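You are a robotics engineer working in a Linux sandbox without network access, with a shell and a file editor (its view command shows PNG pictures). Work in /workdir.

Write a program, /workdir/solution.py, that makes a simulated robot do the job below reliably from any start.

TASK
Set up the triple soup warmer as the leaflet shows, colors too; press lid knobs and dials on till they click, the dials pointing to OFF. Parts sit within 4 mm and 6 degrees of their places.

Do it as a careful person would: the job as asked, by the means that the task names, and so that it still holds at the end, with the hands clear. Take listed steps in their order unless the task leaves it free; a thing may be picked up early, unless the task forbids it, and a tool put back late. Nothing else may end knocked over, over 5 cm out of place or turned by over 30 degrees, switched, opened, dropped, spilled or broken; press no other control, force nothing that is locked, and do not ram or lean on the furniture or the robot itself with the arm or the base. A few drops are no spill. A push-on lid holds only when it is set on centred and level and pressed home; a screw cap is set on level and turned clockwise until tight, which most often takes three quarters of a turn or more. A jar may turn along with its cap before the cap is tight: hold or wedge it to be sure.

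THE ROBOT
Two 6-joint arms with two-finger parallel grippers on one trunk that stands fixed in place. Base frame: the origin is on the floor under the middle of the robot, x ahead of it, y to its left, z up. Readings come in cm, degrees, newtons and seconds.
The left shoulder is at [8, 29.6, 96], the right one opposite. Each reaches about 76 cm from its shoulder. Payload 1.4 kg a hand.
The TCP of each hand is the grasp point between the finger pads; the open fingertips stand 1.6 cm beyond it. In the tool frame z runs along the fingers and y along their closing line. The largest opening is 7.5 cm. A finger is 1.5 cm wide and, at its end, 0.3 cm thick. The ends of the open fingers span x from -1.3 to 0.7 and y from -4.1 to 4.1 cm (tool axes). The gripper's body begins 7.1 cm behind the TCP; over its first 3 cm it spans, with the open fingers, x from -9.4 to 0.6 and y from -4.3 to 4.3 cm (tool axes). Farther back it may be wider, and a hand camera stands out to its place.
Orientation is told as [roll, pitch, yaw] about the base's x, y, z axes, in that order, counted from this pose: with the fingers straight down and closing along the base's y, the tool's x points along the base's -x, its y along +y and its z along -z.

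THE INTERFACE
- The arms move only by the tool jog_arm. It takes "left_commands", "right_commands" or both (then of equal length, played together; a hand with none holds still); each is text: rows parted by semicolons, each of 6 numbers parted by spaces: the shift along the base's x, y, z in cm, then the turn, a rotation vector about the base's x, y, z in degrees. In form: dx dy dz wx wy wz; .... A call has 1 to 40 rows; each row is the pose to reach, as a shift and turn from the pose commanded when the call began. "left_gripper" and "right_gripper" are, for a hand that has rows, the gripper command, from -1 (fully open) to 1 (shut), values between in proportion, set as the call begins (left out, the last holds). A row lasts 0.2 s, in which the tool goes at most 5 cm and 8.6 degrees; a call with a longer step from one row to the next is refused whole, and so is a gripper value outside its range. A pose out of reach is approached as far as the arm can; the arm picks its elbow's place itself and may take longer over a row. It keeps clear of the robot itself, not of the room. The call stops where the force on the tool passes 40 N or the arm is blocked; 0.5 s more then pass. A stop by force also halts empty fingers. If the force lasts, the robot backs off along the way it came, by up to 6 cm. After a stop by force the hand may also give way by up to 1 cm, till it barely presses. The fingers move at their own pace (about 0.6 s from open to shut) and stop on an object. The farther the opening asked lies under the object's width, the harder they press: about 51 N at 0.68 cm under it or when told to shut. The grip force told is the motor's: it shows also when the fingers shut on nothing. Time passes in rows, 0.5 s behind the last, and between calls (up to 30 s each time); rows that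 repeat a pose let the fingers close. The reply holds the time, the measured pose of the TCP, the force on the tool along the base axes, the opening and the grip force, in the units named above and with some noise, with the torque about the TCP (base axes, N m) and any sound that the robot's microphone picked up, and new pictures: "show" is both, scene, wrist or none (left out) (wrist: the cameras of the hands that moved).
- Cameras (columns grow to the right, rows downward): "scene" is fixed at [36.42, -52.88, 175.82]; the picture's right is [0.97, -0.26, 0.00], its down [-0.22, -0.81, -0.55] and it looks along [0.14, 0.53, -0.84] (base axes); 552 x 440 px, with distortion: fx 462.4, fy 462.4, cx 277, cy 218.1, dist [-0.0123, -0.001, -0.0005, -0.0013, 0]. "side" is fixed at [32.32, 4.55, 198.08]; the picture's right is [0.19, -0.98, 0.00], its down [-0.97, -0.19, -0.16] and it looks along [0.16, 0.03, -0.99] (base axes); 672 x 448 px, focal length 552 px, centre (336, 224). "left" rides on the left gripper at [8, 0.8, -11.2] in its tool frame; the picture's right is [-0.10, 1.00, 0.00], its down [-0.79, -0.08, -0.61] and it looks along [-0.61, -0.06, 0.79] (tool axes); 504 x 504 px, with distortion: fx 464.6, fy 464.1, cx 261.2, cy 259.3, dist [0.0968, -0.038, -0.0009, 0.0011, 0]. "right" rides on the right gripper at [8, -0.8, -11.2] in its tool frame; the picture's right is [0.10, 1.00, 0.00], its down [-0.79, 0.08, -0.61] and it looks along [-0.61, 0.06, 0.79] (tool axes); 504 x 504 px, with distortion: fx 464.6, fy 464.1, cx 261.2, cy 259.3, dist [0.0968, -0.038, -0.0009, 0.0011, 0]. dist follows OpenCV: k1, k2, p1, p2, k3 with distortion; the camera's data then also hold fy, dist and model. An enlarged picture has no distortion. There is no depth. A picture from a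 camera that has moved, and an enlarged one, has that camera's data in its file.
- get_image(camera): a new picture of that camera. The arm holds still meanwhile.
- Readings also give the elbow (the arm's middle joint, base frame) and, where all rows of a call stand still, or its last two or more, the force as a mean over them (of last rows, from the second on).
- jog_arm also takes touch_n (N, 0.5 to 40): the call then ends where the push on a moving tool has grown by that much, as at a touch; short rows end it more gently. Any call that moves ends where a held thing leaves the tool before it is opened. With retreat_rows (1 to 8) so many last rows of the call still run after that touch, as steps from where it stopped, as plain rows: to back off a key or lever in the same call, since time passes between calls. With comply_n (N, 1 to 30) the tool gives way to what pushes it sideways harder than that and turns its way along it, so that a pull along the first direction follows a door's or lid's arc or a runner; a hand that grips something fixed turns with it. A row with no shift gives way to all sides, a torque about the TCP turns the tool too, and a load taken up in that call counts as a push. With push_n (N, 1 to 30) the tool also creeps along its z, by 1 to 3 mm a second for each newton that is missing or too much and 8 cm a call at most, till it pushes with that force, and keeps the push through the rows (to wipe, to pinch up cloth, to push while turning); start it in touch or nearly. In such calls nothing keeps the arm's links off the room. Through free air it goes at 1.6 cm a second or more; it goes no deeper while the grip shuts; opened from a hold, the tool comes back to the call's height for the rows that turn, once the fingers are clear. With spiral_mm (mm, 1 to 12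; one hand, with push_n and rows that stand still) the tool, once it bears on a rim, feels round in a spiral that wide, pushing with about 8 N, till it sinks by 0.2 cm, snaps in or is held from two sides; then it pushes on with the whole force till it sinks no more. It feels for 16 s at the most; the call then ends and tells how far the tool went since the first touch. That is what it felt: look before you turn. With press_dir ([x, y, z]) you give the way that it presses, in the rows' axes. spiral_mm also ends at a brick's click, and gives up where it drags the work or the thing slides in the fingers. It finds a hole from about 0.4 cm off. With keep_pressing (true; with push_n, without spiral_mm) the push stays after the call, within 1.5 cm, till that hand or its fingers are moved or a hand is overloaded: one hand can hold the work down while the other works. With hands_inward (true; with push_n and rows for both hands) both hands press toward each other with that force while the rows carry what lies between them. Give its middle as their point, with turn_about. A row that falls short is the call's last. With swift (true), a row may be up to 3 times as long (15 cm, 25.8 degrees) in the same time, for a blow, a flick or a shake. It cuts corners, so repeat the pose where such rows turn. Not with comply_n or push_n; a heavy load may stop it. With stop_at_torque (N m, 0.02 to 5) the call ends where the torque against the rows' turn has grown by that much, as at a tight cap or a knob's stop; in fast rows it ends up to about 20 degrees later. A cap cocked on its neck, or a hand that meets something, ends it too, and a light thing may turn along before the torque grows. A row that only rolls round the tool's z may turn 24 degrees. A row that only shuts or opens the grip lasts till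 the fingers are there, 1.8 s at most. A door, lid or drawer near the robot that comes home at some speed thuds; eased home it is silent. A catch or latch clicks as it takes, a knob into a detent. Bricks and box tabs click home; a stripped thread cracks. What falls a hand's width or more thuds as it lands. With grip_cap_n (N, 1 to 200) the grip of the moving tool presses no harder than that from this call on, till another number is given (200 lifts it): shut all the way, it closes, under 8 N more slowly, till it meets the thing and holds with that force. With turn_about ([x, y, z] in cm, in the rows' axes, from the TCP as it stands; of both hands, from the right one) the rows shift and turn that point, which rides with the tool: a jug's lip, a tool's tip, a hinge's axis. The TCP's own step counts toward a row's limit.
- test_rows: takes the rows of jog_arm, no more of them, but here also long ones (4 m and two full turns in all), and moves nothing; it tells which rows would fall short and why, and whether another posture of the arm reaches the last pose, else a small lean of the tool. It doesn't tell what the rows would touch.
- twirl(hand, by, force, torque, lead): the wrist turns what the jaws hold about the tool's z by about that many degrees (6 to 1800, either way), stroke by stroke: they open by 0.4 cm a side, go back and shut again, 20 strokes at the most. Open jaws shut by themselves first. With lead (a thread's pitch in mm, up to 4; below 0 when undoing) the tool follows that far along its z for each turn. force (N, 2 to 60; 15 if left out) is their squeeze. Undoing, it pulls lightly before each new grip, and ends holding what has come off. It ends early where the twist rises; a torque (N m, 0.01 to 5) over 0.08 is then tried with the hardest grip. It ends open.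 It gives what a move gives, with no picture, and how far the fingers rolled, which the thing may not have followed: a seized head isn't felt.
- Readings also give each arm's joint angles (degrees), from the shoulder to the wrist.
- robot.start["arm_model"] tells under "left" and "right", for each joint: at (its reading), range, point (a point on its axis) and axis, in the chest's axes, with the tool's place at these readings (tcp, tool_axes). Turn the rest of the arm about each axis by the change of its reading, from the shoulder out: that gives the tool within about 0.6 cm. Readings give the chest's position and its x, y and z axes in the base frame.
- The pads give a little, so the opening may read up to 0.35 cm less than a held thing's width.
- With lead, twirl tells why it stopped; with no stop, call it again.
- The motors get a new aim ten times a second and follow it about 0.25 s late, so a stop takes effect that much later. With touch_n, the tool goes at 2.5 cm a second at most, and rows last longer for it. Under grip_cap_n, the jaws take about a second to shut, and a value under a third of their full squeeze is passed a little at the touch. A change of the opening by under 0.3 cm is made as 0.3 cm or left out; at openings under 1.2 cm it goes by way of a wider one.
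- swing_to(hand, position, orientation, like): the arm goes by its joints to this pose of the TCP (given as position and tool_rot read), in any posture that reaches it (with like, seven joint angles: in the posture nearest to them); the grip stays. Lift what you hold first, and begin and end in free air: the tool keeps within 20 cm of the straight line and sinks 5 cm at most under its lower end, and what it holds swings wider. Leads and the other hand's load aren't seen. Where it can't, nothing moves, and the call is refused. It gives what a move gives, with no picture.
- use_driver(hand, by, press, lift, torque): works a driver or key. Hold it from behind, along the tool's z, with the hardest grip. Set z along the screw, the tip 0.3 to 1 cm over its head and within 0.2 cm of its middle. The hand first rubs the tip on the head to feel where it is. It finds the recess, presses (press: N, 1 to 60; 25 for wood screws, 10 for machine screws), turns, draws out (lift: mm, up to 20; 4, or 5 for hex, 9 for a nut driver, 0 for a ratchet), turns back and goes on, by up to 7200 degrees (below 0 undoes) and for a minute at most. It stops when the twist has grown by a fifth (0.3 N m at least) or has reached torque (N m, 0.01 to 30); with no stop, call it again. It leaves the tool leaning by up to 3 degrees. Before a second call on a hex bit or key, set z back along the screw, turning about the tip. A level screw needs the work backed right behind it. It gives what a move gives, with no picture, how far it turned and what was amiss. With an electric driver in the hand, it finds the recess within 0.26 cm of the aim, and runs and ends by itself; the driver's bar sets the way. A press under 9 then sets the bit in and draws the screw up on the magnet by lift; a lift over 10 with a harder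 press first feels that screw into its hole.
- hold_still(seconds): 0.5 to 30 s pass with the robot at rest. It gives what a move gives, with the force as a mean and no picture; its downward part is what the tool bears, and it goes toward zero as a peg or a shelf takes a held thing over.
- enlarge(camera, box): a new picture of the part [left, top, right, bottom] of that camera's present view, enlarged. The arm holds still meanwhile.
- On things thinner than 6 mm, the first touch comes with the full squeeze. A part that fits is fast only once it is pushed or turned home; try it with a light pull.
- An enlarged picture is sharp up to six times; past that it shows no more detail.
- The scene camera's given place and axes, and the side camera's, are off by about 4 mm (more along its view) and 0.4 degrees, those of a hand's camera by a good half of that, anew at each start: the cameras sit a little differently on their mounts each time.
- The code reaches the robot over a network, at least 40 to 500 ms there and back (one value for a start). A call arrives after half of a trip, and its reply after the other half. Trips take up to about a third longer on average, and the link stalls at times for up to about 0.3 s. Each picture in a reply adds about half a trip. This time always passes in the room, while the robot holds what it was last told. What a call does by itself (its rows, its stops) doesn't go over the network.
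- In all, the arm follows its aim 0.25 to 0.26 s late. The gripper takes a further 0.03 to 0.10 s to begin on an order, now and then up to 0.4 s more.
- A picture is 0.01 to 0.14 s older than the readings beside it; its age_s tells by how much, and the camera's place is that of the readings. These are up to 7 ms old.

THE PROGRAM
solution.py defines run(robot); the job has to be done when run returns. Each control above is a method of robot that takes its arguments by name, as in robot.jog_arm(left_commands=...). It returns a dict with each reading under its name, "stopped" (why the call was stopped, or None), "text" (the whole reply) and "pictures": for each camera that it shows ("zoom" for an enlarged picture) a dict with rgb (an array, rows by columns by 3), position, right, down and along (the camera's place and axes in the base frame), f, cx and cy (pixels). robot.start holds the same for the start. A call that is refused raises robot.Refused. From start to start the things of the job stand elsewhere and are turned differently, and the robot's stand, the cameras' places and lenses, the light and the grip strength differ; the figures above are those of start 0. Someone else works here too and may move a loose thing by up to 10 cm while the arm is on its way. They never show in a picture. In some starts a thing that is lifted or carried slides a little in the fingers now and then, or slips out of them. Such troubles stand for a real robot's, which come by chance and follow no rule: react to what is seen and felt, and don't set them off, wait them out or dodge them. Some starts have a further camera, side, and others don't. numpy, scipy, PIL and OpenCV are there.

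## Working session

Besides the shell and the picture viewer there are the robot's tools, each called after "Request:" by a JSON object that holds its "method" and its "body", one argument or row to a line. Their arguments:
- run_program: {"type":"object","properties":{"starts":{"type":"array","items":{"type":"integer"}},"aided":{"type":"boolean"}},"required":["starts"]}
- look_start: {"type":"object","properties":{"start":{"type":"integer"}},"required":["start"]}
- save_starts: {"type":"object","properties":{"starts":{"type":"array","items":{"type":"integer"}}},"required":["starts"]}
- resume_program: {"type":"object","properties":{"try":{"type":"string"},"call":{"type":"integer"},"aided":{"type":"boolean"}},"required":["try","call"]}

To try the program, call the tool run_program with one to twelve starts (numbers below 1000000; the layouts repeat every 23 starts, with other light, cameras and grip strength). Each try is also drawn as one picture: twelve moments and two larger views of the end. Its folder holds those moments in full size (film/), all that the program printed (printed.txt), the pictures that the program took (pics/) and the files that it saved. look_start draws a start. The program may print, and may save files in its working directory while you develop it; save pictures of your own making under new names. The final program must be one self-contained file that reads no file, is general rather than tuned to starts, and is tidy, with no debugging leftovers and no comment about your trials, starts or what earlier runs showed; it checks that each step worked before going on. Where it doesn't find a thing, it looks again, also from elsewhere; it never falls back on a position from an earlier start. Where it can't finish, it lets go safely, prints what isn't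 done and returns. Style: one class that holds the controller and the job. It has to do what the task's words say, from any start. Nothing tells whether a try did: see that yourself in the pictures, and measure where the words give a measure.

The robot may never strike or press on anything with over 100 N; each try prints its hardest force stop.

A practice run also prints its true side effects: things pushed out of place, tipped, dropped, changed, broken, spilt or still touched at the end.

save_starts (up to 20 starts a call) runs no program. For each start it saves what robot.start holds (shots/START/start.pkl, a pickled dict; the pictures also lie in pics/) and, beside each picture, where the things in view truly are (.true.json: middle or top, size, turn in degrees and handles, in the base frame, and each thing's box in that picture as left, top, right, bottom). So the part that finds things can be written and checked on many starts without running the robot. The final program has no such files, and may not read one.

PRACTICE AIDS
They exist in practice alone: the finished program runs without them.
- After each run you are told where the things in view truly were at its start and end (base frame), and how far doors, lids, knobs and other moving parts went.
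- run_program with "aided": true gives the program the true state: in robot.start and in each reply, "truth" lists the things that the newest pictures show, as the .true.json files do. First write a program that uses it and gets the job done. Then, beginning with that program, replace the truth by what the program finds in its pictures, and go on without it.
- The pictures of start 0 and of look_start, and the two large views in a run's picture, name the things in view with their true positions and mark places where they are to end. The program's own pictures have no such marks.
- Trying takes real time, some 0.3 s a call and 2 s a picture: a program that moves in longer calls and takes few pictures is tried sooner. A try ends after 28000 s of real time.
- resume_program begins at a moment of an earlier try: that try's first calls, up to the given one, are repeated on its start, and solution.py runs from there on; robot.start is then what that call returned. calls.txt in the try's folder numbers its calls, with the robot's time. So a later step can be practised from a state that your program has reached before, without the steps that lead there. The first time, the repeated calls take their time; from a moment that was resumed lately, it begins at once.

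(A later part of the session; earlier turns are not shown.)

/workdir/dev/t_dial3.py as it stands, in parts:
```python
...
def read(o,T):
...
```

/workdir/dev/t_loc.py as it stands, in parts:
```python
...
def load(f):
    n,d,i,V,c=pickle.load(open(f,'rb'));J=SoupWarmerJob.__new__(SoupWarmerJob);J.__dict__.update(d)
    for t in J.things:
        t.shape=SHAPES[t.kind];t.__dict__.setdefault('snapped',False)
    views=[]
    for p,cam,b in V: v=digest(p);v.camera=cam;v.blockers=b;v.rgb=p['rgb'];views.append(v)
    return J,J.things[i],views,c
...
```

View /workdir/v/end_b.png

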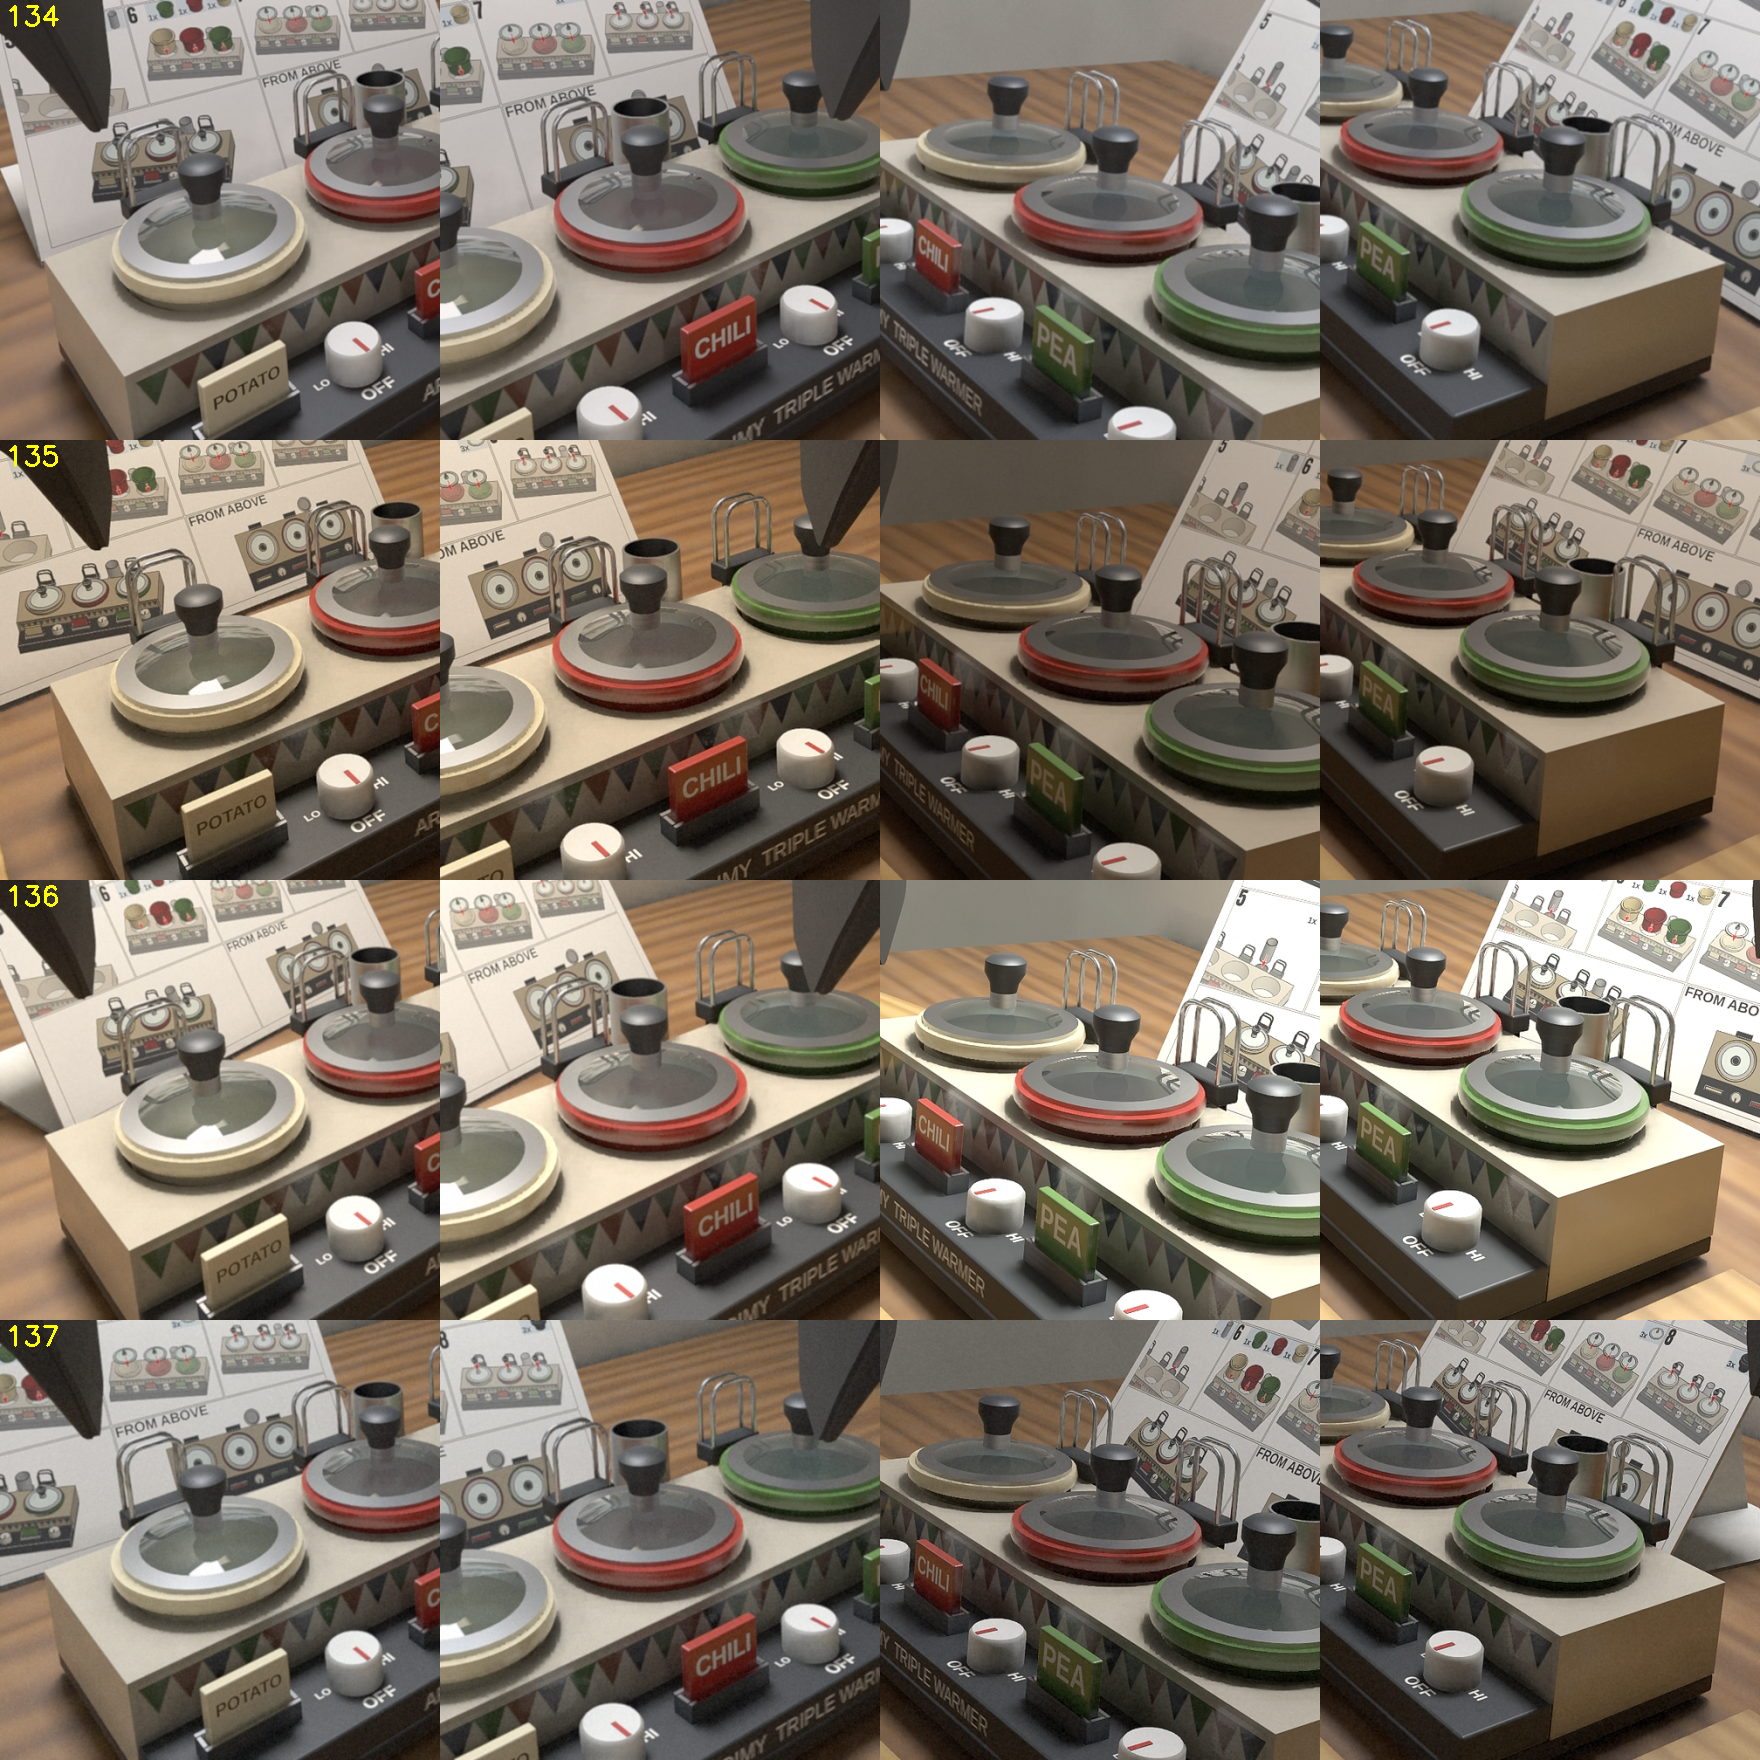

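View /workdir/v/end_c.png

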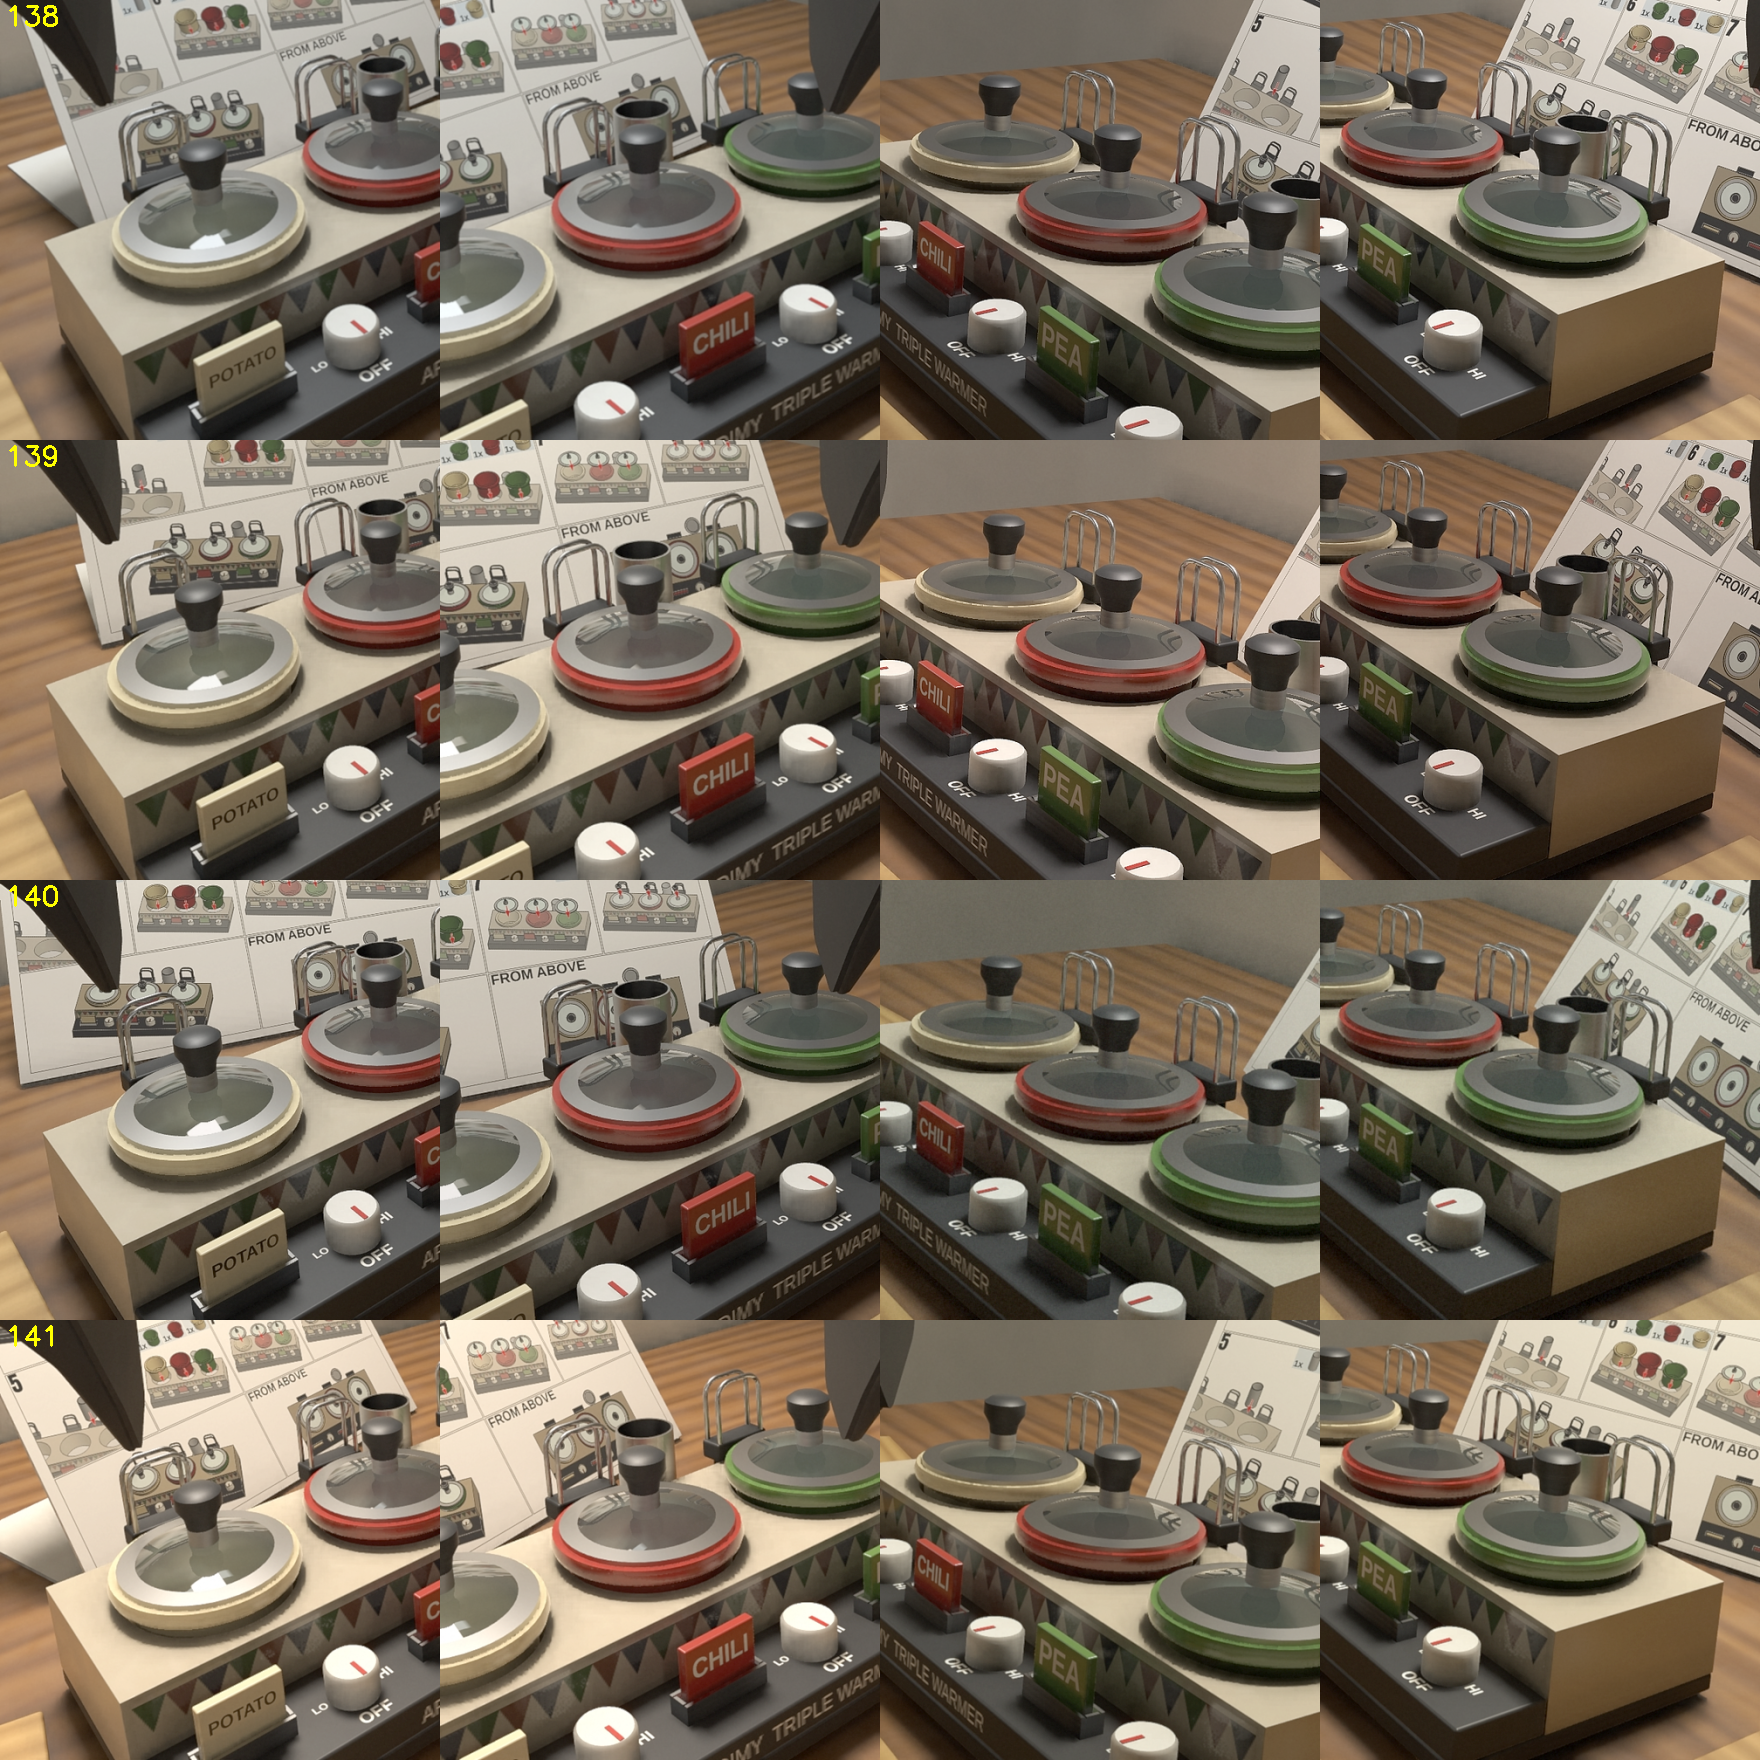

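Request:
{"method": "run_program", "body": {
  "starts": [142,143,144,145,146,147,148,149,150,151,152]
}}

```text
start 142: the program ran to its end; ended at 1236 s after 563 calls; force stops 0; side effects: none; picture: runs/035_start142/film.png
truly, at the start (base frame, cm): warmer base middle [64.8, 17.8, 77.6], turned -88.0 degrees; small cream crock middle [69.9, 52.7, 78.4], turned -77.0 degrees; small crock lid middle [63.7, -13.2, 76.8], turned -90.0 degrees; lid rest middle [44.9, 33.9, 78.9], turned -90.0 degrees; potato soup marker middle [44.9, -1.1, 76.7], turned -90.0 degrees; small red crock middle [52.8, 62.7, 78.4], turned -77.0 degrees; small crock lid middle [49.3, -26.8, 76.8], turned -90.0 degrees; lid rest middle [44.9, 26.9, 78.9], turned -90.0 degrees; chili soup marker middle [44.9, 12.9, 76.7], turned -90.0 degrees; small green crock middle [66.8, 65.9, 78.4], turned -77.0 degrees; small crock lid middle [63.7, -26.8, 76.8], turned -90.0 degrees; lid rest middle [44.9, 19.9, 78.9], turned -90.0 degrees; pea soup marker middle [44.9, 5.9, 76.7], turned -90.0 degrees; steel spoon cup middle [55.8, 49.5, 78.8], turned -77.0 degrees; black lid knob middle [52.0, -9.0, 76.0], turned -90.0 degrees; white heat dial middle [46.0, -9.0, 75.7], turned -65.0 degrees
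truly, at the end (base frame, cm): warmer base middle [64.8, 17.8, 77.6], turned -88.0 degrees; small cream crock middle [64.8, 31.3, 79.2], turned -92.0 degrees; small crock lid middle [64.9, 17.9, 84.1], turned -49.0 degrees; lid rest middle [71.7, 31.5, 83.1], turned -88.0 degrees; potato soup marker middle [54.9, 34.1, 79.5], turned -88.0 degrees; small red crock middle [65.0, 17.8, 79.2], turned -113.0 degrees; small crock lid middle [64.7, 31.2, 84.1], turned -48.0 degrees; lid rest middle [72.7, 4.5, 83.1], turned -88.0 degrees; chili soup marker middle [55.4, 20.7, 79.5], turned -88.0 degrees; small green crock middle [65.7, 4.2, 79.2], turned -125.0 degrees; small crock lid middle [65.7, 4.3, 84.1], turned -87.0 degrees; lid rest middle [72.2, 18.1, 83.1], turned -88.0 degrees; pea soup marker middle [55.9, 7.2, 79.5], turned -88.0 degrees; steel spoon cup middle [74.5, 11.4, 80.5], turned -108.0 degrees; black lid knob middle [64.7, 31.2, 86.2], turned -49.0 degrees; white heat dial middle [55.3, 27.6, 78.5], turned -90.0 degrees
the dial isn't where it was
the cream crock slipped out of the fingers
The warmer is set up.

start 143: the program ran to its end; ended at 965 s after 516 calls; force stops 0; side effects: none; picture: runs/035_start143/film.png
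truly, at the start (base frame, cm): warmer base middle [64.3, 18.0, 77.6], turned -90.0 degrees; small cream crock middle [64.1, 53.1, 78.4], turned -82.0 degrees; small crock lid middle [63.5, -13.1, 76.8], turned -92.0 degrees; lid rest middle [44.9, 34.8, 78.9], turned -90.0 degrees; potato soup marker middle [44.7, -0.1, 76.7], turned -90.0 degrees; small red crock middle [47.9, 64.5, 78.4], turned -82.0 degrees; small crock lid middle [48.6, -26.1, 76.8], turned -92.0 degrees; lid rest middle [44.9, 27.8, 78.9], turned -90.0 degrees; chili soup marker middle [44.8, 13.9, 76.7], turned -90.0 degrees; small green crock middle [62.2, 66.6, 78.4], turned -82.0 degrees; small crock lid middle [63.0, -26.7, 76.8], turned -92.0 degrees; lid rest middle [44.8, 20.8, 78.9], turned -90.0 degrees; pea soup marker middle [44.7, 6.9, 76.7], turned -90.0 degrees; steel spoon cup middle [49.9, 51.1, 78.8], turned -82.0 degrees; black lid knob middle [52.0, -8.4, 76.0], turned -92.0 degrees; white heat dial middle [46.0, -8.2, 75.7], turned -67.0 degrees
truly, at the end (base frame, cm): warmer base middle [64.3, 18.0, 77.6], turned -90.0 degrees; small cream crock middle [64.8, 31.3, 79.2], turned -98.0 degrees; small crock lid middle [64.6, 17.9, 84.1], turned -49.0 degrees; lid rest middle [71.8, 31.4, 83.1], turned -90.0 degrees; potato soup marker middle [55.1, 34.7, 79.5], turned -90.0 degrees; small red crock middle [64.6, 17.8, 79.2], turned -138.0 degrees; small crock lid middle [64.7, 31.4, 84.1], turned -51.0 degrees; lid rest middle [71.7, 4.5, 83.1], turned -90.0 degrees; chili soup marker middle [55.1, 21.2, 79.5], turned -90.0 degrees; small green crock middle [64.4, 4.4, 79.2], turned -133.0 degrees; small crock lid middle [64.6, 4.4, 84.1], turned -90.0 degrees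; lid rest middle [71.8, 18.0, 83.1], turned -89.0 degrees; pea soup marker middle [55.1, 7.7, 79.5], turned -90.0 degrees; steel spoon cup middle [73.6, 11.2, 80.5], turned -114.0 degrees; black lid knob middle [64.7, 31.4, 86.2], turned -50.0 degrees; white heat dial middle [55.2, 28.1, 78.5], turned -89.0 degrees
The warmer is set up.

start 144: the program ran to its end; ended at 1032 s after 512 calls; force stops 0; side effects: none; picture: runs/035_start144/film.png
truly, at the start (base frame, cm): warmer base middle [64.8, 17.6, 77.6], turned -91.0 degrees; small cream crock middle [64.9, 53.9, 78.4], turned -80.0 degrees; small crock lid middle [63.7, -13.2, 76.8], turned -90.0 degrees; lid rest middle [44.4, 36.9, 78.9], turned -85.0 degrees; potato soup marker middle [47.2, 2.0, 76.7], turned -85.0 degrees; small red crock middle [48.3, 64.7, 78.4], turned -80.0 degrees; small crock lid middle [49.3, -26.8, 76.8], turned -90.0 degrees; lid rest middle [45.0, 29.9, 78.9], turned -85.0 degrees; chili soup marker middle [46.1, 16.0, 76.7], turned -85.0 degrees; small green crock middle [62.5, 67.3, 78.4], turned -80.0 degrees; small crock lid middle [63.7, -26.8, 76.8], turned -90.0 degrees; lid rest middle [45.5, 22.9, 78.9], turned -85.0 degrees; pea soup marker middle [46.7, 9.0, 76.7], turned -85.0 degrees; steel spoon cup middle [50.8, 51.3, 78.8], turned -80.0 degrees; black lid knob middle [52.0, -9.0, 76.0], turned -90.0 degrees; white heat dial middle [46.0, -9.0, 75.7], turned -65.0 degrees
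truly, at the end (base frame, cm): warmer base middle [64.8, 17.6, 77.6], turned -91.0 degrees; small cream crock middle [65.4, 31.3, 79.2], turned -109.0 degrees; small crock lid middle [65.1, 17.5, 84.1], turned -43.0 degrees; lid rest middle [72.4, 31.1, 83.1], turned -90.0 degrees; potato soup marker middle [55.8, 34.4, 79.5], turned -91.0 degrees; small red crock middle [65.0, 17.5, 79.2], turned -138.0 degrees; small crock lid middle [65.3, 31.2, 84.1], turned -38.0 degrees; lid rest middle [72.1, 4.1, 83.1], turned -90.0 degrees; chili soup marker middle [55.7, 20.9, 79.5], turned -90.0 degrees; small green crock middle [64.8, 4.3, 79.2], turned -134.0 degrees; small crock lid middle [64.6, 4.4, 84.1], turned -86.0 degrees; lid rest middle [72.3, 17.5, 83.1], turned -90.0 degrees; pea soup marker middle [55.5, 7.5, 79.5], turned -91.0 degrees; steel spoon cup middle [74.1, 10.7, 80.5], turned -114.0 degrees; black lid knob middle [65.3, 31.2, 86.2], turned -38.0 degrees; white heat dial middle [55.8, 27.8, 78.5], turned -90.0 degrees
The warmer is set up.

start 145: the program ran to its end; ended at 1026 s after 494 calls; force stops 0; side effects: none; picture: runs/035_start145/film.png
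truly, at the start (base frame, cm): warmer base middle [64.8, 18.8, 77.6], turned -92.0 degrees; small cream crock middle [66.1, 55.0, 78.4], turned -79.0 degrees; small crock lid middle [63.7, -13.2, 76.8], turned -90.0 degrees; lid rest middle [44.8, 37.4, 78.9], turned -90.0 degrees; potato soup marker middle [44.7, 2.4, 76.7], turned -90.0 degrees; small red crock middle [49.4, 65.7, 78.4], turned -79.0 degrees; small crock lid middle [49.3, -26.8, 76.8], turned -90.0 degrees; lid rest middle [44.8, 30.4, 78.9], turned -90.0 degrees; chili soup marker middle [44.7, 16.4, 76.7], turned -90.0 degrees; small green crock middle [63.6, 68.4, 78.4], turned -79.0 degrees; small crock lid middle [63.7, -26.8, 76.8], turned -90.0 degrees; lid rest middle [44.8, 23.4, 78.9], turned -90.0 degrees; pea soup marker middle [44.7, 9.4, 76.7], turned -90.0 degrees; steel spoon cup middle [51.9, 52.4, 78.8], turned -79.0 degrees; black lid knob middle [52.0, -9.0, 76.0], turned -90.0 degrees; white heat dial middle [46.0, -9.0, 75.7], turned -65.0 degrees
truly, at the end (base frame, cm): warmer base middle [64.8, 18.8, 77.6], turned -92.0 degrees; small cream crock middle [65.7, 32.3, 79.2], turned -112.0 degrees; small crock lid middle [65.8, 32.4, 84.1], turned -11.0 degrees; lid rest middle [72.8, 32.0, 83.1], turned -92.0 degrees; potato soup marker middle [56.2, 35.9, 79.5], turned -92.0 degrees; small red crock middle [65.1, 19.0, 79.2], turned -131.0 degrees; small crock lid middle [65.2, 18.9, 84.1], turned -54.0 degrees; lid rest middle [72.3, 18.5, 83.1], turned -92.0 degrees; chili soup marker middle [55.7, 22.3, 79.5], turned -92.0 degrees; small green crock middle [64.7, 5.1, 79.2], turned -128.0 degrees; small crock lid middle [64.7, 5.1, 84.1], turned -102.0 degrees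; lid rest middle [71.8, 5.0, 83.1], turned -92.0 degrees; pea soup marker middle [55.3, 8.9, 79.5], turned -92.0 degrees; steel spoon cup middle [73.9, 11.6, 80.5], turned -116.0 degrees; black lid knob middle [65.8, 32.4, 86.2], turned -45.0 degrees; white heat dial middle [56.1, 29.2, 78.5], turned -91.0 degrees
the lid isn't where it was
The warmer is set up.

start 146: the program ran to its end; ended at 1136 s after 472 calls; force stops 0; side effects: none; picture: runs/035_start146/film.png
truly, at the start (base frame, cm): warmer base middle [64.7, 17.3, 77.6], turned -89.0 degrees; small cream crock middle [66.2, 52.7, 78.4], turned -82.0 degrees; small crock lid middle [63.7, -13.2, 76.8], turned -90.0 degrees; lid rest middle [46.1, 36.3, 78.9], turned -90.0 degrees; potato soup marker middle [45.9, 1.3, 76.7], turned -90.0 degrees; small red crock middle [50.1, 64.3, 78.4], turned -82.0 degrees; small crock lid middle [49.3, -26.8, 76.8], turned -90.0 degrees; lid rest middle [46.1, 29.3, 78.9], turned -90.0 degrees; chili soup marker middle [46.0, 15.3, 76.7], turned -90.0 degrees; small green crock middle [64.4, 66.2, 78.4], turned -82.0 degrees; small crock lid middle [63.7, -26.8, 76.8], turned -90.0 degrees; lid rest middle [46.0, 22.3, 78.9], turned -90.0 degrees; pea soup marker middle [45.9, 8.3, 76.7], turned -90.0 degrees; steel spoon cup middle [51.9, 50.9, 78.8], turned -82.0 degrees; black lid knob middle [52.0, -9.0, 76.0], turned -90.0 degrees; white heat dial middle [46.0, -9.0, 75.7], turned -65.0 degrees
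truly, at the end (base frame, cm): warmer base middle [64.7, 17.3, 77.6], turned -89.0 degrees; small cream crock middle [64.7, 31.0, 79.2], turned -109.0 degrees; small crock lid middle [65.1, 17.4, 84.1], turned -42.0 degrees; lid rest middle [71.8, 31.0, 83.1], turned -88.0 degrees; potato soup marker middle [55.2, 33.8, 79.5], turned -89.0 degrees; small red crock middle [65.2, 17.4, 79.2], turned -122.0 degrees; small crock lid middle [64.8, 31.0, 84.1], turned -45.0 degrees; lid rest middle [72.5, 4.1, 83.1], turned -88.0 degrees; chili soup marker middle [55.5, 20.3, 79.5], turned -87.0 degrees; small green crock middle [65.3, 3.7, 79.2], turned -132.0 degrees; small crock lid middle [65.4, 3.8, 84.1], turned -91.0 degrees; lid rest middle [72.2, 17.5, 83.1], turned -88.0 degrees; pea soup marker middle [55.8, 6.8, 79.5], turned -89.0 degrees; steel spoon cup middle [74.2, 10.7, 80.5], turned -113.0 degrees; black lid knob middle [64.8, 31.0, 86.2], turned -52.0 degrees; white heat dial middle [55.7, 13.7, 78.5], turned -88.0 degrees
The warmer is set up.

start 147: the program ran to its end; ended at 1034 s after 510 calls; force stops 0; side effects: none; picture: runs/035_start147/film.png
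truly, at the start (base frame, cm): warmer base middle [64.7, 18.9, 77.6], turned -87.0 degrees; small cream crock middle [65.3, 50.2, 78.4], turned -93.0 degrees; small crock lid middle [63.7, -13.2, 76.8], turned -90.0 degrees; lid rest middle [46.0, 34.3, 78.9], turned -90.0 degrees; potato soup marker middle [45.8, -0.7, 76.7], turned -90.0 degrees; small red crock middle [51.7, 64.6, 78.4], turned -93.0 degrees; small crock lid middle [49.3, -26.8, 76.8], turned -90.0 degrees; lid rest middle [46.0, 27.3, 78.9], turned -90.0 degrees; chili soup marker middle [45.9, 13.3, 76.7], turned -90.0 degrees; small green crock middle [66.1, 63.8, 78.4], turned -93.0 degrees; small crock lid middle [63.7, -26.8, 76.8], turned -90.0 degrees; lid rest middle [45.9, 20.3, 78.9], turned -90.0 degrees; pea soup marker middle [45.9, 6.3, 76.7], turned -90.0 degrees; steel spoon cup middle [50.9, 51.1, 78.8], turned -93.0 degrees; black lid knob middle [52.0, -9.0, 76.0], turned -90.0 degrees; white heat dial middle [46.0, -9.0, 75.7], turned -65.0 degrees
truly, at the end (base frame, cm): warmer base middle [64.7, 18.9, 77.6], turned -87.0 degrees; small cream crock middle [64.6, 32.5, 79.2], turned -112.0 degrees; small crock lid middle [65.2, 19.0, 84.1], turned -48.0 degrees; lid rest middle [71.5, 32.7, 83.1], turned -87.0 degrees; potato soup marker middle [54.8, 35.2, 79.5], turned -88.0 degrees; small red crock middle [65.0, 19.1, 79.2], turned -138.0 degrees; small crock lid middle [64.6, 32.5, 84.1], turned -15.0 degrees; lid rest middle [72.8, 5.8, 83.1], turned -87.0 degrees; chili soup marker middle [55.4, 21.6, 79.5], turned -87.0 degrees; small green crock middle [65.8, 5.2, 79.2], turned -131.0 degrees; small crock lid middle [65.8, 5.4, 84.1], turned -88.0 degrees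; lid rest middle [72.2, 19.3, 83.1], turned -87.0 degrees; pea soup marker middle [56.0, 8.3, 79.5], turned -87.0 degrees; steel spoon cup middle [74.4, 12.5, 80.5], turned -127.0 degrees; black lid knob middle [64.6, 32.5, 86.2], turned -47.0 degrees; white heat dial middle [55.8, 15.1, 78.5], turned -86.0 degrees
the lid slipped out of the fingers
The warmer is set up.

start 148: the program ran to its end; ended at 1021 s after 468 calls; force stops 0; side effects: none; picture: runs/035_start148/film.png
truly, at the start (base frame, cm): warmer base middle [64.3, 18.0, 77.6], turned -90.0 degrees; small cream crock middle [62.6, 52.8, 78.4], turned -92.0 degrees; small crock lid middle [65.5, -13.4, 76.8], turned -92.0 degrees; lid rest middle [46.6, 35.8, 78.9], turned -89.0 degrees; potato soup marker middle [47.1, 0.8, 76.7], turned -89.0 degrees; small red crock middle [48.8, 67.0, 78.4], turned -92.0 degrees; small crock lid middle [50.5, -26.4, 76.8], turned -92.0 degrees; lid rest middle [46.7, 28.8, 78.9], turned -89.0 degrees; chili soup marker middle [46.9, 14.8, 76.7], turned -89.0 degrees; small green crock middle [63.2, 66.4, 78.4], turned -92.0 degrees; small crock lid middle [64.9, -27.0, 76.8], turned -92.0 degrees; lid rest middle [46.8, 21.8, 78.9], turned -89.0 degrees; pea soup marker middle [47.0, 7.8, 76.7], turned -89.0 degrees; steel spoon cup middle [48.2, 53.4, 78.8], turned -92.0 degrees; black lid knob middle [54.0, -8.7, 76.0], turned -92.0 degrees; white heat dial middle [48.0, -8.5, 75.7], turned -67.0 degrees
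truly, at the end (base frame, cm): warmer base middle [64.3, 18.0, 77.6], turned -90.0 degrees; small cream crock middle [64.4, 31.3, 79.2], turned -111.0 degrees; small crock lid middle [64.6, 17.8, 84.1], turned -50.0 degrees; lid rest middle [71.7, 31.4, 83.1], turned -90.0 degrees; potato soup marker middle [55.1, 34.7, 79.5], turned -90.0 degrees; small red crock middle [64.5, 17.9, 79.2], turned -151.0 degrees; small crock lid middle [64.5, 31.4, 84.1], turned -48.0 degrees; lid rest middle [71.7, 4.4, 83.1], turned -90.0 degrees; chili soup marker middle [55.1, 21.2, 79.5], turned -90.0 degrees; small green crock middle [64.6, 4.2, 79.2], turned -141.0 degrees; small crock lid middle [64.6, 4.3, 84.1], turned -91.0 degrees; lid rest middle [71.7, 17.9, 83.1], turned -90.0 degrees; pea soup marker middle [55.1, 7.7, 79.5], turned -90.0 degrees; steel spoon cup middle [73.7, 11.2, 80.5], turned -123.0 degrees; black lid knob middle [64.5, 31.4, 86.2], turned -48.0 degrees; white heat dial middle [55.2, 14.6, 78.5], turned -89.0 degrees
The warmer is set up.

start 149: the program ran to its end; ended at 968 s after 478 calls; force stops 0; side effects: none; picture: runs/035_start149/film.png
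truly, at the start (base frame, cm): warmer base middle [64.3, 18.0, 77.6], turned -90.0 degrees; small cream crock middle [65.5, 49.6, 78.4], turned -98.0 degrees; small crock lid middle [63.7, -13.2, 76.8], turned -90.0 degrees; lid rest middle [44.9, 35.2, 78.9], turned -88.0 degrees; potato soup marker middle [46.3, 0.2, 76.7], turned -88.0 degrees; small red crock middle [53.0, 65.0, 78.4], turned -98.0 degrees; small crock lid middle [49.3, -26.8, 76.8], turned -90.0 degrees; lid rest middle [45.2, 28.2, 78.9], turned -88.0 degrees; chili soup marker middle [45.8, 14.2, 76.7], turned -88.0 degrees; small green crock middle [67.3, 63.1, 78.4], turned -98.0 degrees; small crock lid middle [63.7, -26.8, 76.8], turned -90.0 degrees; lid rest middle [45.5, 21.2, 78.9], turned -88.0 degrees; pea soup marker middle [46.0, 7.2, 76.7], turned -88.0 degrees; steel spoon cup middle [51.2, 51.5, 78.8], turned -98.0 degrees; black lid knob middle [52.0, -9.0, 76.0], turned -90.0 degrees; white heat dial middle [46.0, -9.0, 75.7], turned -65.0 degrees
truly, at the end (base frame, cm): warmer base middle [64.3, 18.0, 77.6], turned -90.0 degrees; small cream crock middle [64.6, 31.7, 79.2], turned -115.0 degrees; small crock lid middle [64.7, 18.1, 84.1], turned -44.0 degrees; lid rest middle [71.7, 31.4, 83.1], turned -89.0 degrees; potato soup marker middle [55.1, 34.7, 79.5], turned -90.0 degrees; small red crock middle [64.7, 18.2, 79.2], turned -139.0 degrees; small crock lid middle [64.6, 31.6, 84.1], turned -48.0 degrees; lid rest middle [71.7, 4.6, 83.1], turned -90.0 degrees; chili soup marker middle [55.1, 21.2, 79.5], turned -90.0 degrees; small green crock middle [64.5, 4.4, 79.2], turned -144.0 degrees; small crock lid middle [64.6, 4.3, 84.1], turned -74.0 degrees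; lid rest middle [71.8, 18.0, 83.1], turned -89.0 degrees; pea soup marker middle [55.1, 7.7, 79.5], turned -90.0 degrees; steel spoon cup middle [73.6, 11.2, 80.5], turned -130.0 degrees; black lid knob middle [64.6, 31.6, 86.2], turned -48.0 degrees; white heat dial middle [55.2, 28.1, 78.5], turned -89.0 degrees
The warmer is set up.

start 150: the program ran to its end; ended at 985 s after 497 calls; force stops 0; side effects: none; picture: runs/035_start150/film.png
truly, at the start (base frame, cm): warmer base middle [64.5, 18.1, 77.6], turned -93.0 degrees; small cream crock middle [62.0, 53.6, 78.4], turned -93.0 degrees; small crock lid middle [63.7, -13.2, 76.8], turned -90.0 degrees; lid rest middle [45.0, 35.4, 78.9], turned -88.0 degrees; potato soup marker middle [46.0, 0.4, 76.7], turned -88.0 degrees; small red crock middle [48.4, 67.9, 78.4], turned -93.0 degrees; small crock lid middle [49.3, -26.8, 76.8], turned -90.0 degrees; lid rest middle [45.2, 28.4, 78.9], turned -88.0 degrees; chili soup marker middle [45.6, 14.4, 76.7], turned -88.0 degrees; small green crock middle [62.7, 67.2, 78.4], turned -93.0 degrees; small crock lid middle [63.7, -26.8, 76.8], turned -90.0 degrees; lid rest middle [45.4, 21.4, 78.9], turned -88.0 degrees; pea soup marker middle [45.8, 7.4, 76.7], turned -88.0 degrees; steel spoon cup middle [47.7, 54.3, 78.8], turned -93.0 degrees; black lid knob middle [52.0, -9.0, 76.0], turned -90.0 degrees; white heat dial middle [46.0, -9.0, 75.7], turned -65.0 degrees
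truly, at the end (base frame, cm): warmer base middle [64.5, 18.1, 77.6], turned -93.0 degrees; small cream crock middle [65.5, 31.7, 79.2], turned -124.0 degrees; small crock lid middle [64.8, 18.2, 84.1], turned -46.0 degrees; lid rest middle [72.7, 31.3, 83.1], turned -92.0 degrees; potato soup marker middle [56.1, 35.2, 79.5], turned -93.0 degrees; small red crock middle [64.7, 18.2, 79.2], turned -143.0 degrees; small crock lid middle [65.4, 31.7, 84.1], turned -40.0 degrees; lid rest middle [71.4, 4.3, 83.1], turned -92.0 degrees; chili soup marker middle [55.5, 21.7, 79.5], turned -93.0 degrees; small green crock middle [64.3, 4.5, 79.2], turned -139.0 degrees; small crock lid middle [64.2, 4.5, 84.1], turned -77.0 degrees; lid rest middle [72.0, 17.8, 83.1], turned -92.0 degrees; pea soup marker middle [54.8, 8.3, 79.5], turned -93.0 degrees; steel spoon cup middle [73.7, 10.9, 80.5], turned -125.0 degrees; black lid knob middle [65.4, 31.7, 86.2], turned -39.0 degrees; white heat dial middle [55.3, 15.2, 78.5], turned -92.0 degrees
the dial isn't where it was
The warmer is set up.

start 151: the program ran to its end; ended at 961 s after 493 calls; force stops 0; side effects: none; picture: runs/035_start151/film.png
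truly, at the start (base frame, cm): warmer base middle [64.3, 18.0, 77.6], turned -90.0 degrees; small cream crock middle [63.7, 54.3, 78.4], turned -81.0 degrees; small crock lid middle [64.1, -13.1, 76.8], turned -92.0 degrees; lid rest middle [46.7, 35.5, 78.9], turned -93.0 degrees; potato soup marker middle [45.0, 0.6, 76.7], turned -93.0 degrees; small red crock middle [47.4, 65.6, 78.4], turned -81.0 degrees; small crock lid middle [49.2, -26.2, 76.8], turned -92.0 degrees; lid rest middle [46.4, 28.5, 78.9], turned -93.0 degrees; chili soup marker middle [45.7, 14.5, 76.7], turned -93.0 degrees; small green crock middle [61.7, 67.7, 78.4], turned -81.0 degrees; small crock lid middle [63.6, -26.7, 76.8], turned -92.0 degrees; lid rest middle [46.0, 21.5, 78.9], turned -93.0 degrees; pea soup marker middle [45.3, 7.5, 76.7], turned -93.0 degrees; steel spoon cup middle [49.4, 52.1, 78.8], turned -81.0 degrees; black lid knob middle [52.5, -8.5, 76.0], turned -92.0 degrees; white heat dial middle [46.6, -8.3, 75.7], turned -67.0 degrees
truly, at the end (base frame, cm): warmer base middle [64.3, 18.0, 77.6], turned -90.0 degrees; small cream crock middle [64.5, 31.6, 79.2], turned -111.0 degrees; small crock lid middle [64.7, 18.0, 84.1], turned -43.0 degrees; lid rest middle [71.7, 31.4, 83.1], turned -90.0 degrees; potato soup marker middle [55.1, 34.7, 79.5], turned -90.0 degrees; small red crock middle [64.6, 18.0, 79.2], turned -124.0 degrees; small crock lid middle [64.6, 31.5, 84.1], turned -37.0 degrees; lid rest middle [71.8, 4.5, 83.1], turned -90.0 degrees; chili soup marker middle [55.1, 21.2, 79.5], turned -90.0 degrees; small green crock middle [64.7, 4.6, 79.2], turned -126.0 degrees; small crock lid middle [64.7, 4.5, 84.1], turned -92.0 degrees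; lid rest middle [71.7, 17.9, 83.1], turned -90.0 degrees; pea soup marker middle [55.1, 7.7, 79.5], turned -90.0 degrees; steel spoon cup middle [73.6, 11.2, 80.5], turned -114.0 degrees; black lid knob middle [64.6, 31.5, 86.2], turned -52.0 degrees; white heat dial middle [55.2, 14.6, 78.5], turned -90.0 degrees
The warmer is set up.

start 152: the program ran to its end; ended at 1040 s after 515 calls; force stops 0; side effects: none; picture: runs/035_start152/film.png
truly, at the start (base frame, cm): warmer base middle [64.3, 18.0, 77.6], turned -90.0 degrees; small cream crock middle [65.4, 50.6, 78.4], turned -91.0 degrees; small crock lid middle [63.7, -13.2, 76.8], turned -90.0 degrees; lid rest middle [44.7, 34.2, 78.9], turned -88.0 degrees; potato soup marker middle [45.9, -0.8, 76.7], turned -88.0 degrees; small red crock middle [51.3, 64.5, 78.4], turned -91.0 degrees; small crock lid middle [49.3, -26.8, 76.8], turned -90.0 degrees; lid rest middle [45.0, 27.2, 78.9], turned -88.0 degrees; chili soup marker middle [45.5, 13.2, 76.7], turned -88.0 degrees; small green crock middle [65.7, 64.2, 78.4], turned -91.0 degrees; small crock lid middle [63.7, -26.8, 76.8], turned -90.0 degrees; lid rest middle [45.2, 20.2, 78.9], turned -88.0 degrees; pea soup marker middle [45.7, 6.2, 76.7], turned -88.0 degrees; steel spoon cup middle [51.0, 50.9, 78.8], turned -91.0 degrees; black lid knob middle [52.0, -9.0, 76.0], turned -90.0 degrees; white heat dial middle [46.0, -9.0, 75.7], turned -65.0 degrees
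truly, at the end (base frame, cm): warmer base middle [64.3, 18.0, 77.6], turned -90.0 degrees; small cream crock middle [64.7, 31.7, 79.2], turned -115.0 degrees; small crock lid middle [64.6, 18.2, 84.1], turned -57.0 degrees; lid rest middle [71.7, 18.0, 83.1], turned -90.0 degrees; potato soup marker middle [55.1, 34.7, 79.5], turned -90.0 degrees; small red crock middle [64.7, 18.1, 79.2], turned -142.0 degrees; small crock lid middle [64.6, 31.6, 84.1], turned -38.0 degrees; lid rest middle [71.8, 31.4, 83.1], turned -90.0 degrees; chili soup marker middle [55.1, 21.2, 79.5], turned -91.0 degrees; small green crock middle [64.7, 4.3, 79.2], turned -137.0 degrees; small crock lid middle [64.6, 4.4, 84.1], turned -89.0 degrees; lid rest middle [71.7, 4.5, 83.1], turned -90.0 degrees; pea soup marker middle [55.1, 7.7, 79.5], turned -90.0 degrees; steel spoon cup middle [73.6, 11.3, 80.5], turned -122.0 degrees; black lid knob middle [64.6, 31.6, 86.2], turned -45.0 degrees; white heat dial middle [55.2, 14.6, 78.5], turned -89.0 degrees
the lid slipped out of the fingers
The warmer is set up.
```

```bash
cd /workdir; python3 - <<'E'
s=open('dev/t_final.py').read()
i=s.index('T={');j=s.index('B=np')
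new='''T={142:"64.8 17.8 -88|64.8 31.3 65.0 17.8 65.7 4.2|64.9 17.9 64.7 31.2 65.7 4.3|71.7 31.5 72.7 4.5 72.2 18.1|54.9 34.1 55.4 20.7 55.9 7.2|74.5 11.4|64.7 31.2|55.3 27.6",
143:"64.3 18.0 -90|64.8 31.3 64.6 17.8 64.4 4.4|64.6 17.9 64.7 31.4 64.6 4.4|71.8 31.4 71.7 4.5 71.8 18.0|55.1 34.7 55.1 21.2 55.1 7.7|73.6 11.2|64.7 31.4|55.2 28.1",
144:"64.8 17.6 -90.6|65.4 31.3 65.0 17.5 64.8 4.3|65.1 17.5 65.3 31.2 64.6 4.4|72.4 31.1 72.1 4.1 72.3 17.5|55.8 34.4 55.7 20.9 55.5 7.5|74.1 10.7|65.3 31.2|55.8 27.8",
145:"64.8 18.8 -92|65.7 32.3 65.1 19.0 64.7 5.1|65.8 32.4 65.2 18.9 64.7 5.1|72.8 32.0 72.3 18.5 71.8 5.0|56.2 35.9 55.7 22.3 55.3 8.9|73.9 11.6|65.8 32.4|56.1 29.2",
146:"64.7 17.3 -88.6|64.7 31.0 65.2 17.4 65.3 3.7|65.1 17.4 64.8 31.0 65.4 3.8|71.8 31.0 72.5 4.1 72.2 17.5|55.2 33.8 55.5 20.3 55.8 6.8|74.2 10.7|64.8 31.0|55.7 13.7",
147:"64.7 18.9 -87.2|64.6 32.5 65.0 19.1 65.8 5.2|65.2 19.0 64.6 32.5 65.8 5.4|71.5 32.7 72.8 5.8 72.2 19.3|54.8 35.2 55.4 21.6 56.0 8.3|74.4 12.5|64.6 32.5|55.8 15.1",
148:"64.3 18.0 -90|64.4 31.3 64.5 17.9 64.6 4.2|64.6 17.8 64.5 31.4 64.6 4.3|71.7 31.4 71.7 4.4 71.7 17.9|55.1 34.7 55.1 21.2 55.1 7.7|73.7 11.2|64.5 31.4|55.2 14.6",
149:"64.3 18.0 -90|64.6 31.7 64.7 18.2 64.5 4.4|64.7 18.1 64.6 31.6 64.6 4.3|71.7 31.4 71.7 4.6 71.8 18.0|55.1 34.7 55.1 21.2 55.1 7.7|73.6 11.2|64.6 31.6|55.2 28.1",
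150:"64.5 18.1 -92.7|65.5 31.7 64.7 18.2 64.3 4.5|64.8 18.2 65.4 31.7 64.2 4.5|72.7 31.3 71.4 4.3 72.0 17.8|56.1 35.2 55.5 21.7 54.8 8.3|73.7 10.9|65.4 31.7|55.3 15.2",
151:"64.3 18.0 -90|64.5 31.6 64.6 18.0 64.7 4.6|64.7 18.0 64.6 31.5 64.7 4.5|71.7 31.4 71.8 4.5 71.7 17.9|55.1 34.7 55.1 21.2 55.1 7.7|73.6 11.2|64.6 31.5|55.2 14.6",
152:"64.3 18.0 -90|64.7 31.7 64.7 18.1 64.7 4.3|64.6 18.2 64.6 31.6 64.6 4.4|71.7 18.0 71.8 31.4 71.7 4.5|55.1 34.7 55.1 21.2 55.1 7.7|73.6 11.3|64.6 31.6|55.2 14.6"}
'''
open('dev/t_final2.py','w').write(s[:i]+new+s[j:])
E
python3 dev/t_final2.py
python3 - <<'E'
import glob,cv2,json,numpy as np
rows=[]
for s in range(142,153):
    fs=sorted(glob.glob(f'/workdir/runs/035_start{s}/pics/*.png'))[-12:]
    P=[np.array(json.load(open(f[:-3]+'json'))['position']) for f in fs]
    L=[f for f,p in zip(fs,P) if p[2]<120 and p[1]>0][-3:];R=[f for f,p in zip(fs,P) if p[2]<120 and p[1]<0][-3:]
    ims=[cv2.rotate(cv2.resize(cv2.imread(f),(330,330),interpolation=cv2.INTER_AREA),cv2.ROTATE_180) for f in (L[0],L[1],R[2])]
    row=(255*(np.hstack(ims)/255.)**.75).astype(np.uint8);cv2.putText(row,str(s),(5,25),0,.9,(0,255,255),2);rows.append(row)
rows.append(0*rows[0])
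cv2.imwrite('/workdir/v/end_d.png',np.vstack([np.hstack(rows[i:i+2]) for i in range(0,12,2)]))
E
cmp solution.py runs/035_start142/solution.py && cmp solution.py runs/034_start130/solution.py && echo same; grep -n "#" solution.py | grep -v -- "-----" | cut -c1-170; grep -c "^class " solution.py
```

```text
142 crock 0.16 lid 0.24 rest 0.13 marker 0.16 cup 0.13 knob 0.12 dial 0.08
143 crock 0.27 lid 0.13 rest 0.10 marker 0.02 cup 0.06 knob 0.13 dial 0.02
144 crock 0.27 lid 0.48 rest 0.09 marker 0.10 cup 0.04 knob 0.11 dial 0.03
145 crock 0.21 lid 0.24 rest 0.05 marker 0.09 cup 0.11 knob 0.24 dial 0.02
146 crock 0.20 lid 0.22 rest 0.11 marker 0.09 cup 0.06 knob 0.22 dial 0.02
147 crock 0.26 lid 0.26 rest 0.05 marker 0.14 cup 0.10 knob 0.26 dial 0.04
148 crock 0.30 lid 0.20 rest 0.13 marker 0.02 cup 0.06 knob 0.16 dial 0.02
149 crock 0.22 lid 0.20 rest 0.13 marker 0.02 cup 0.06 knob 0.10 dial 0.02
150 crock 0.17 lid 0.14 rest 0.11 marker 0.07 cup 0.18 knob 0.14 dial 0.07
151 crock 0.16 lid 0.08 rest 0.13 marker 0.02 cup 0.06 knob 0.02 dial 0.02
152 crock 0.22 lid 0.20 rest 0.10 marker 0.02 cup 0.09 knob 0.10 dial 0.02
same
357:# The boards of the kit: their shape, the side of the warmer to search first, and the parts that they bring.
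368:# The leaflet's steps in their order, each with its seats from left to right, and the colours in that order.
395:# Where to read the colours (a crock's inside, as its rim glares), and the patch of a dial that holds its pointer.
403:# The offsets at which a seat may lie from where it is believed to be, and which of them a try at each would catch.
432:# Space to keep out of, and where the hands wait and look from, as position, then azimuth and tilt.
449:MOST_LEAD = 4.8  # a call that ends with the tool farther than this from its aim may count as blocked
1
```

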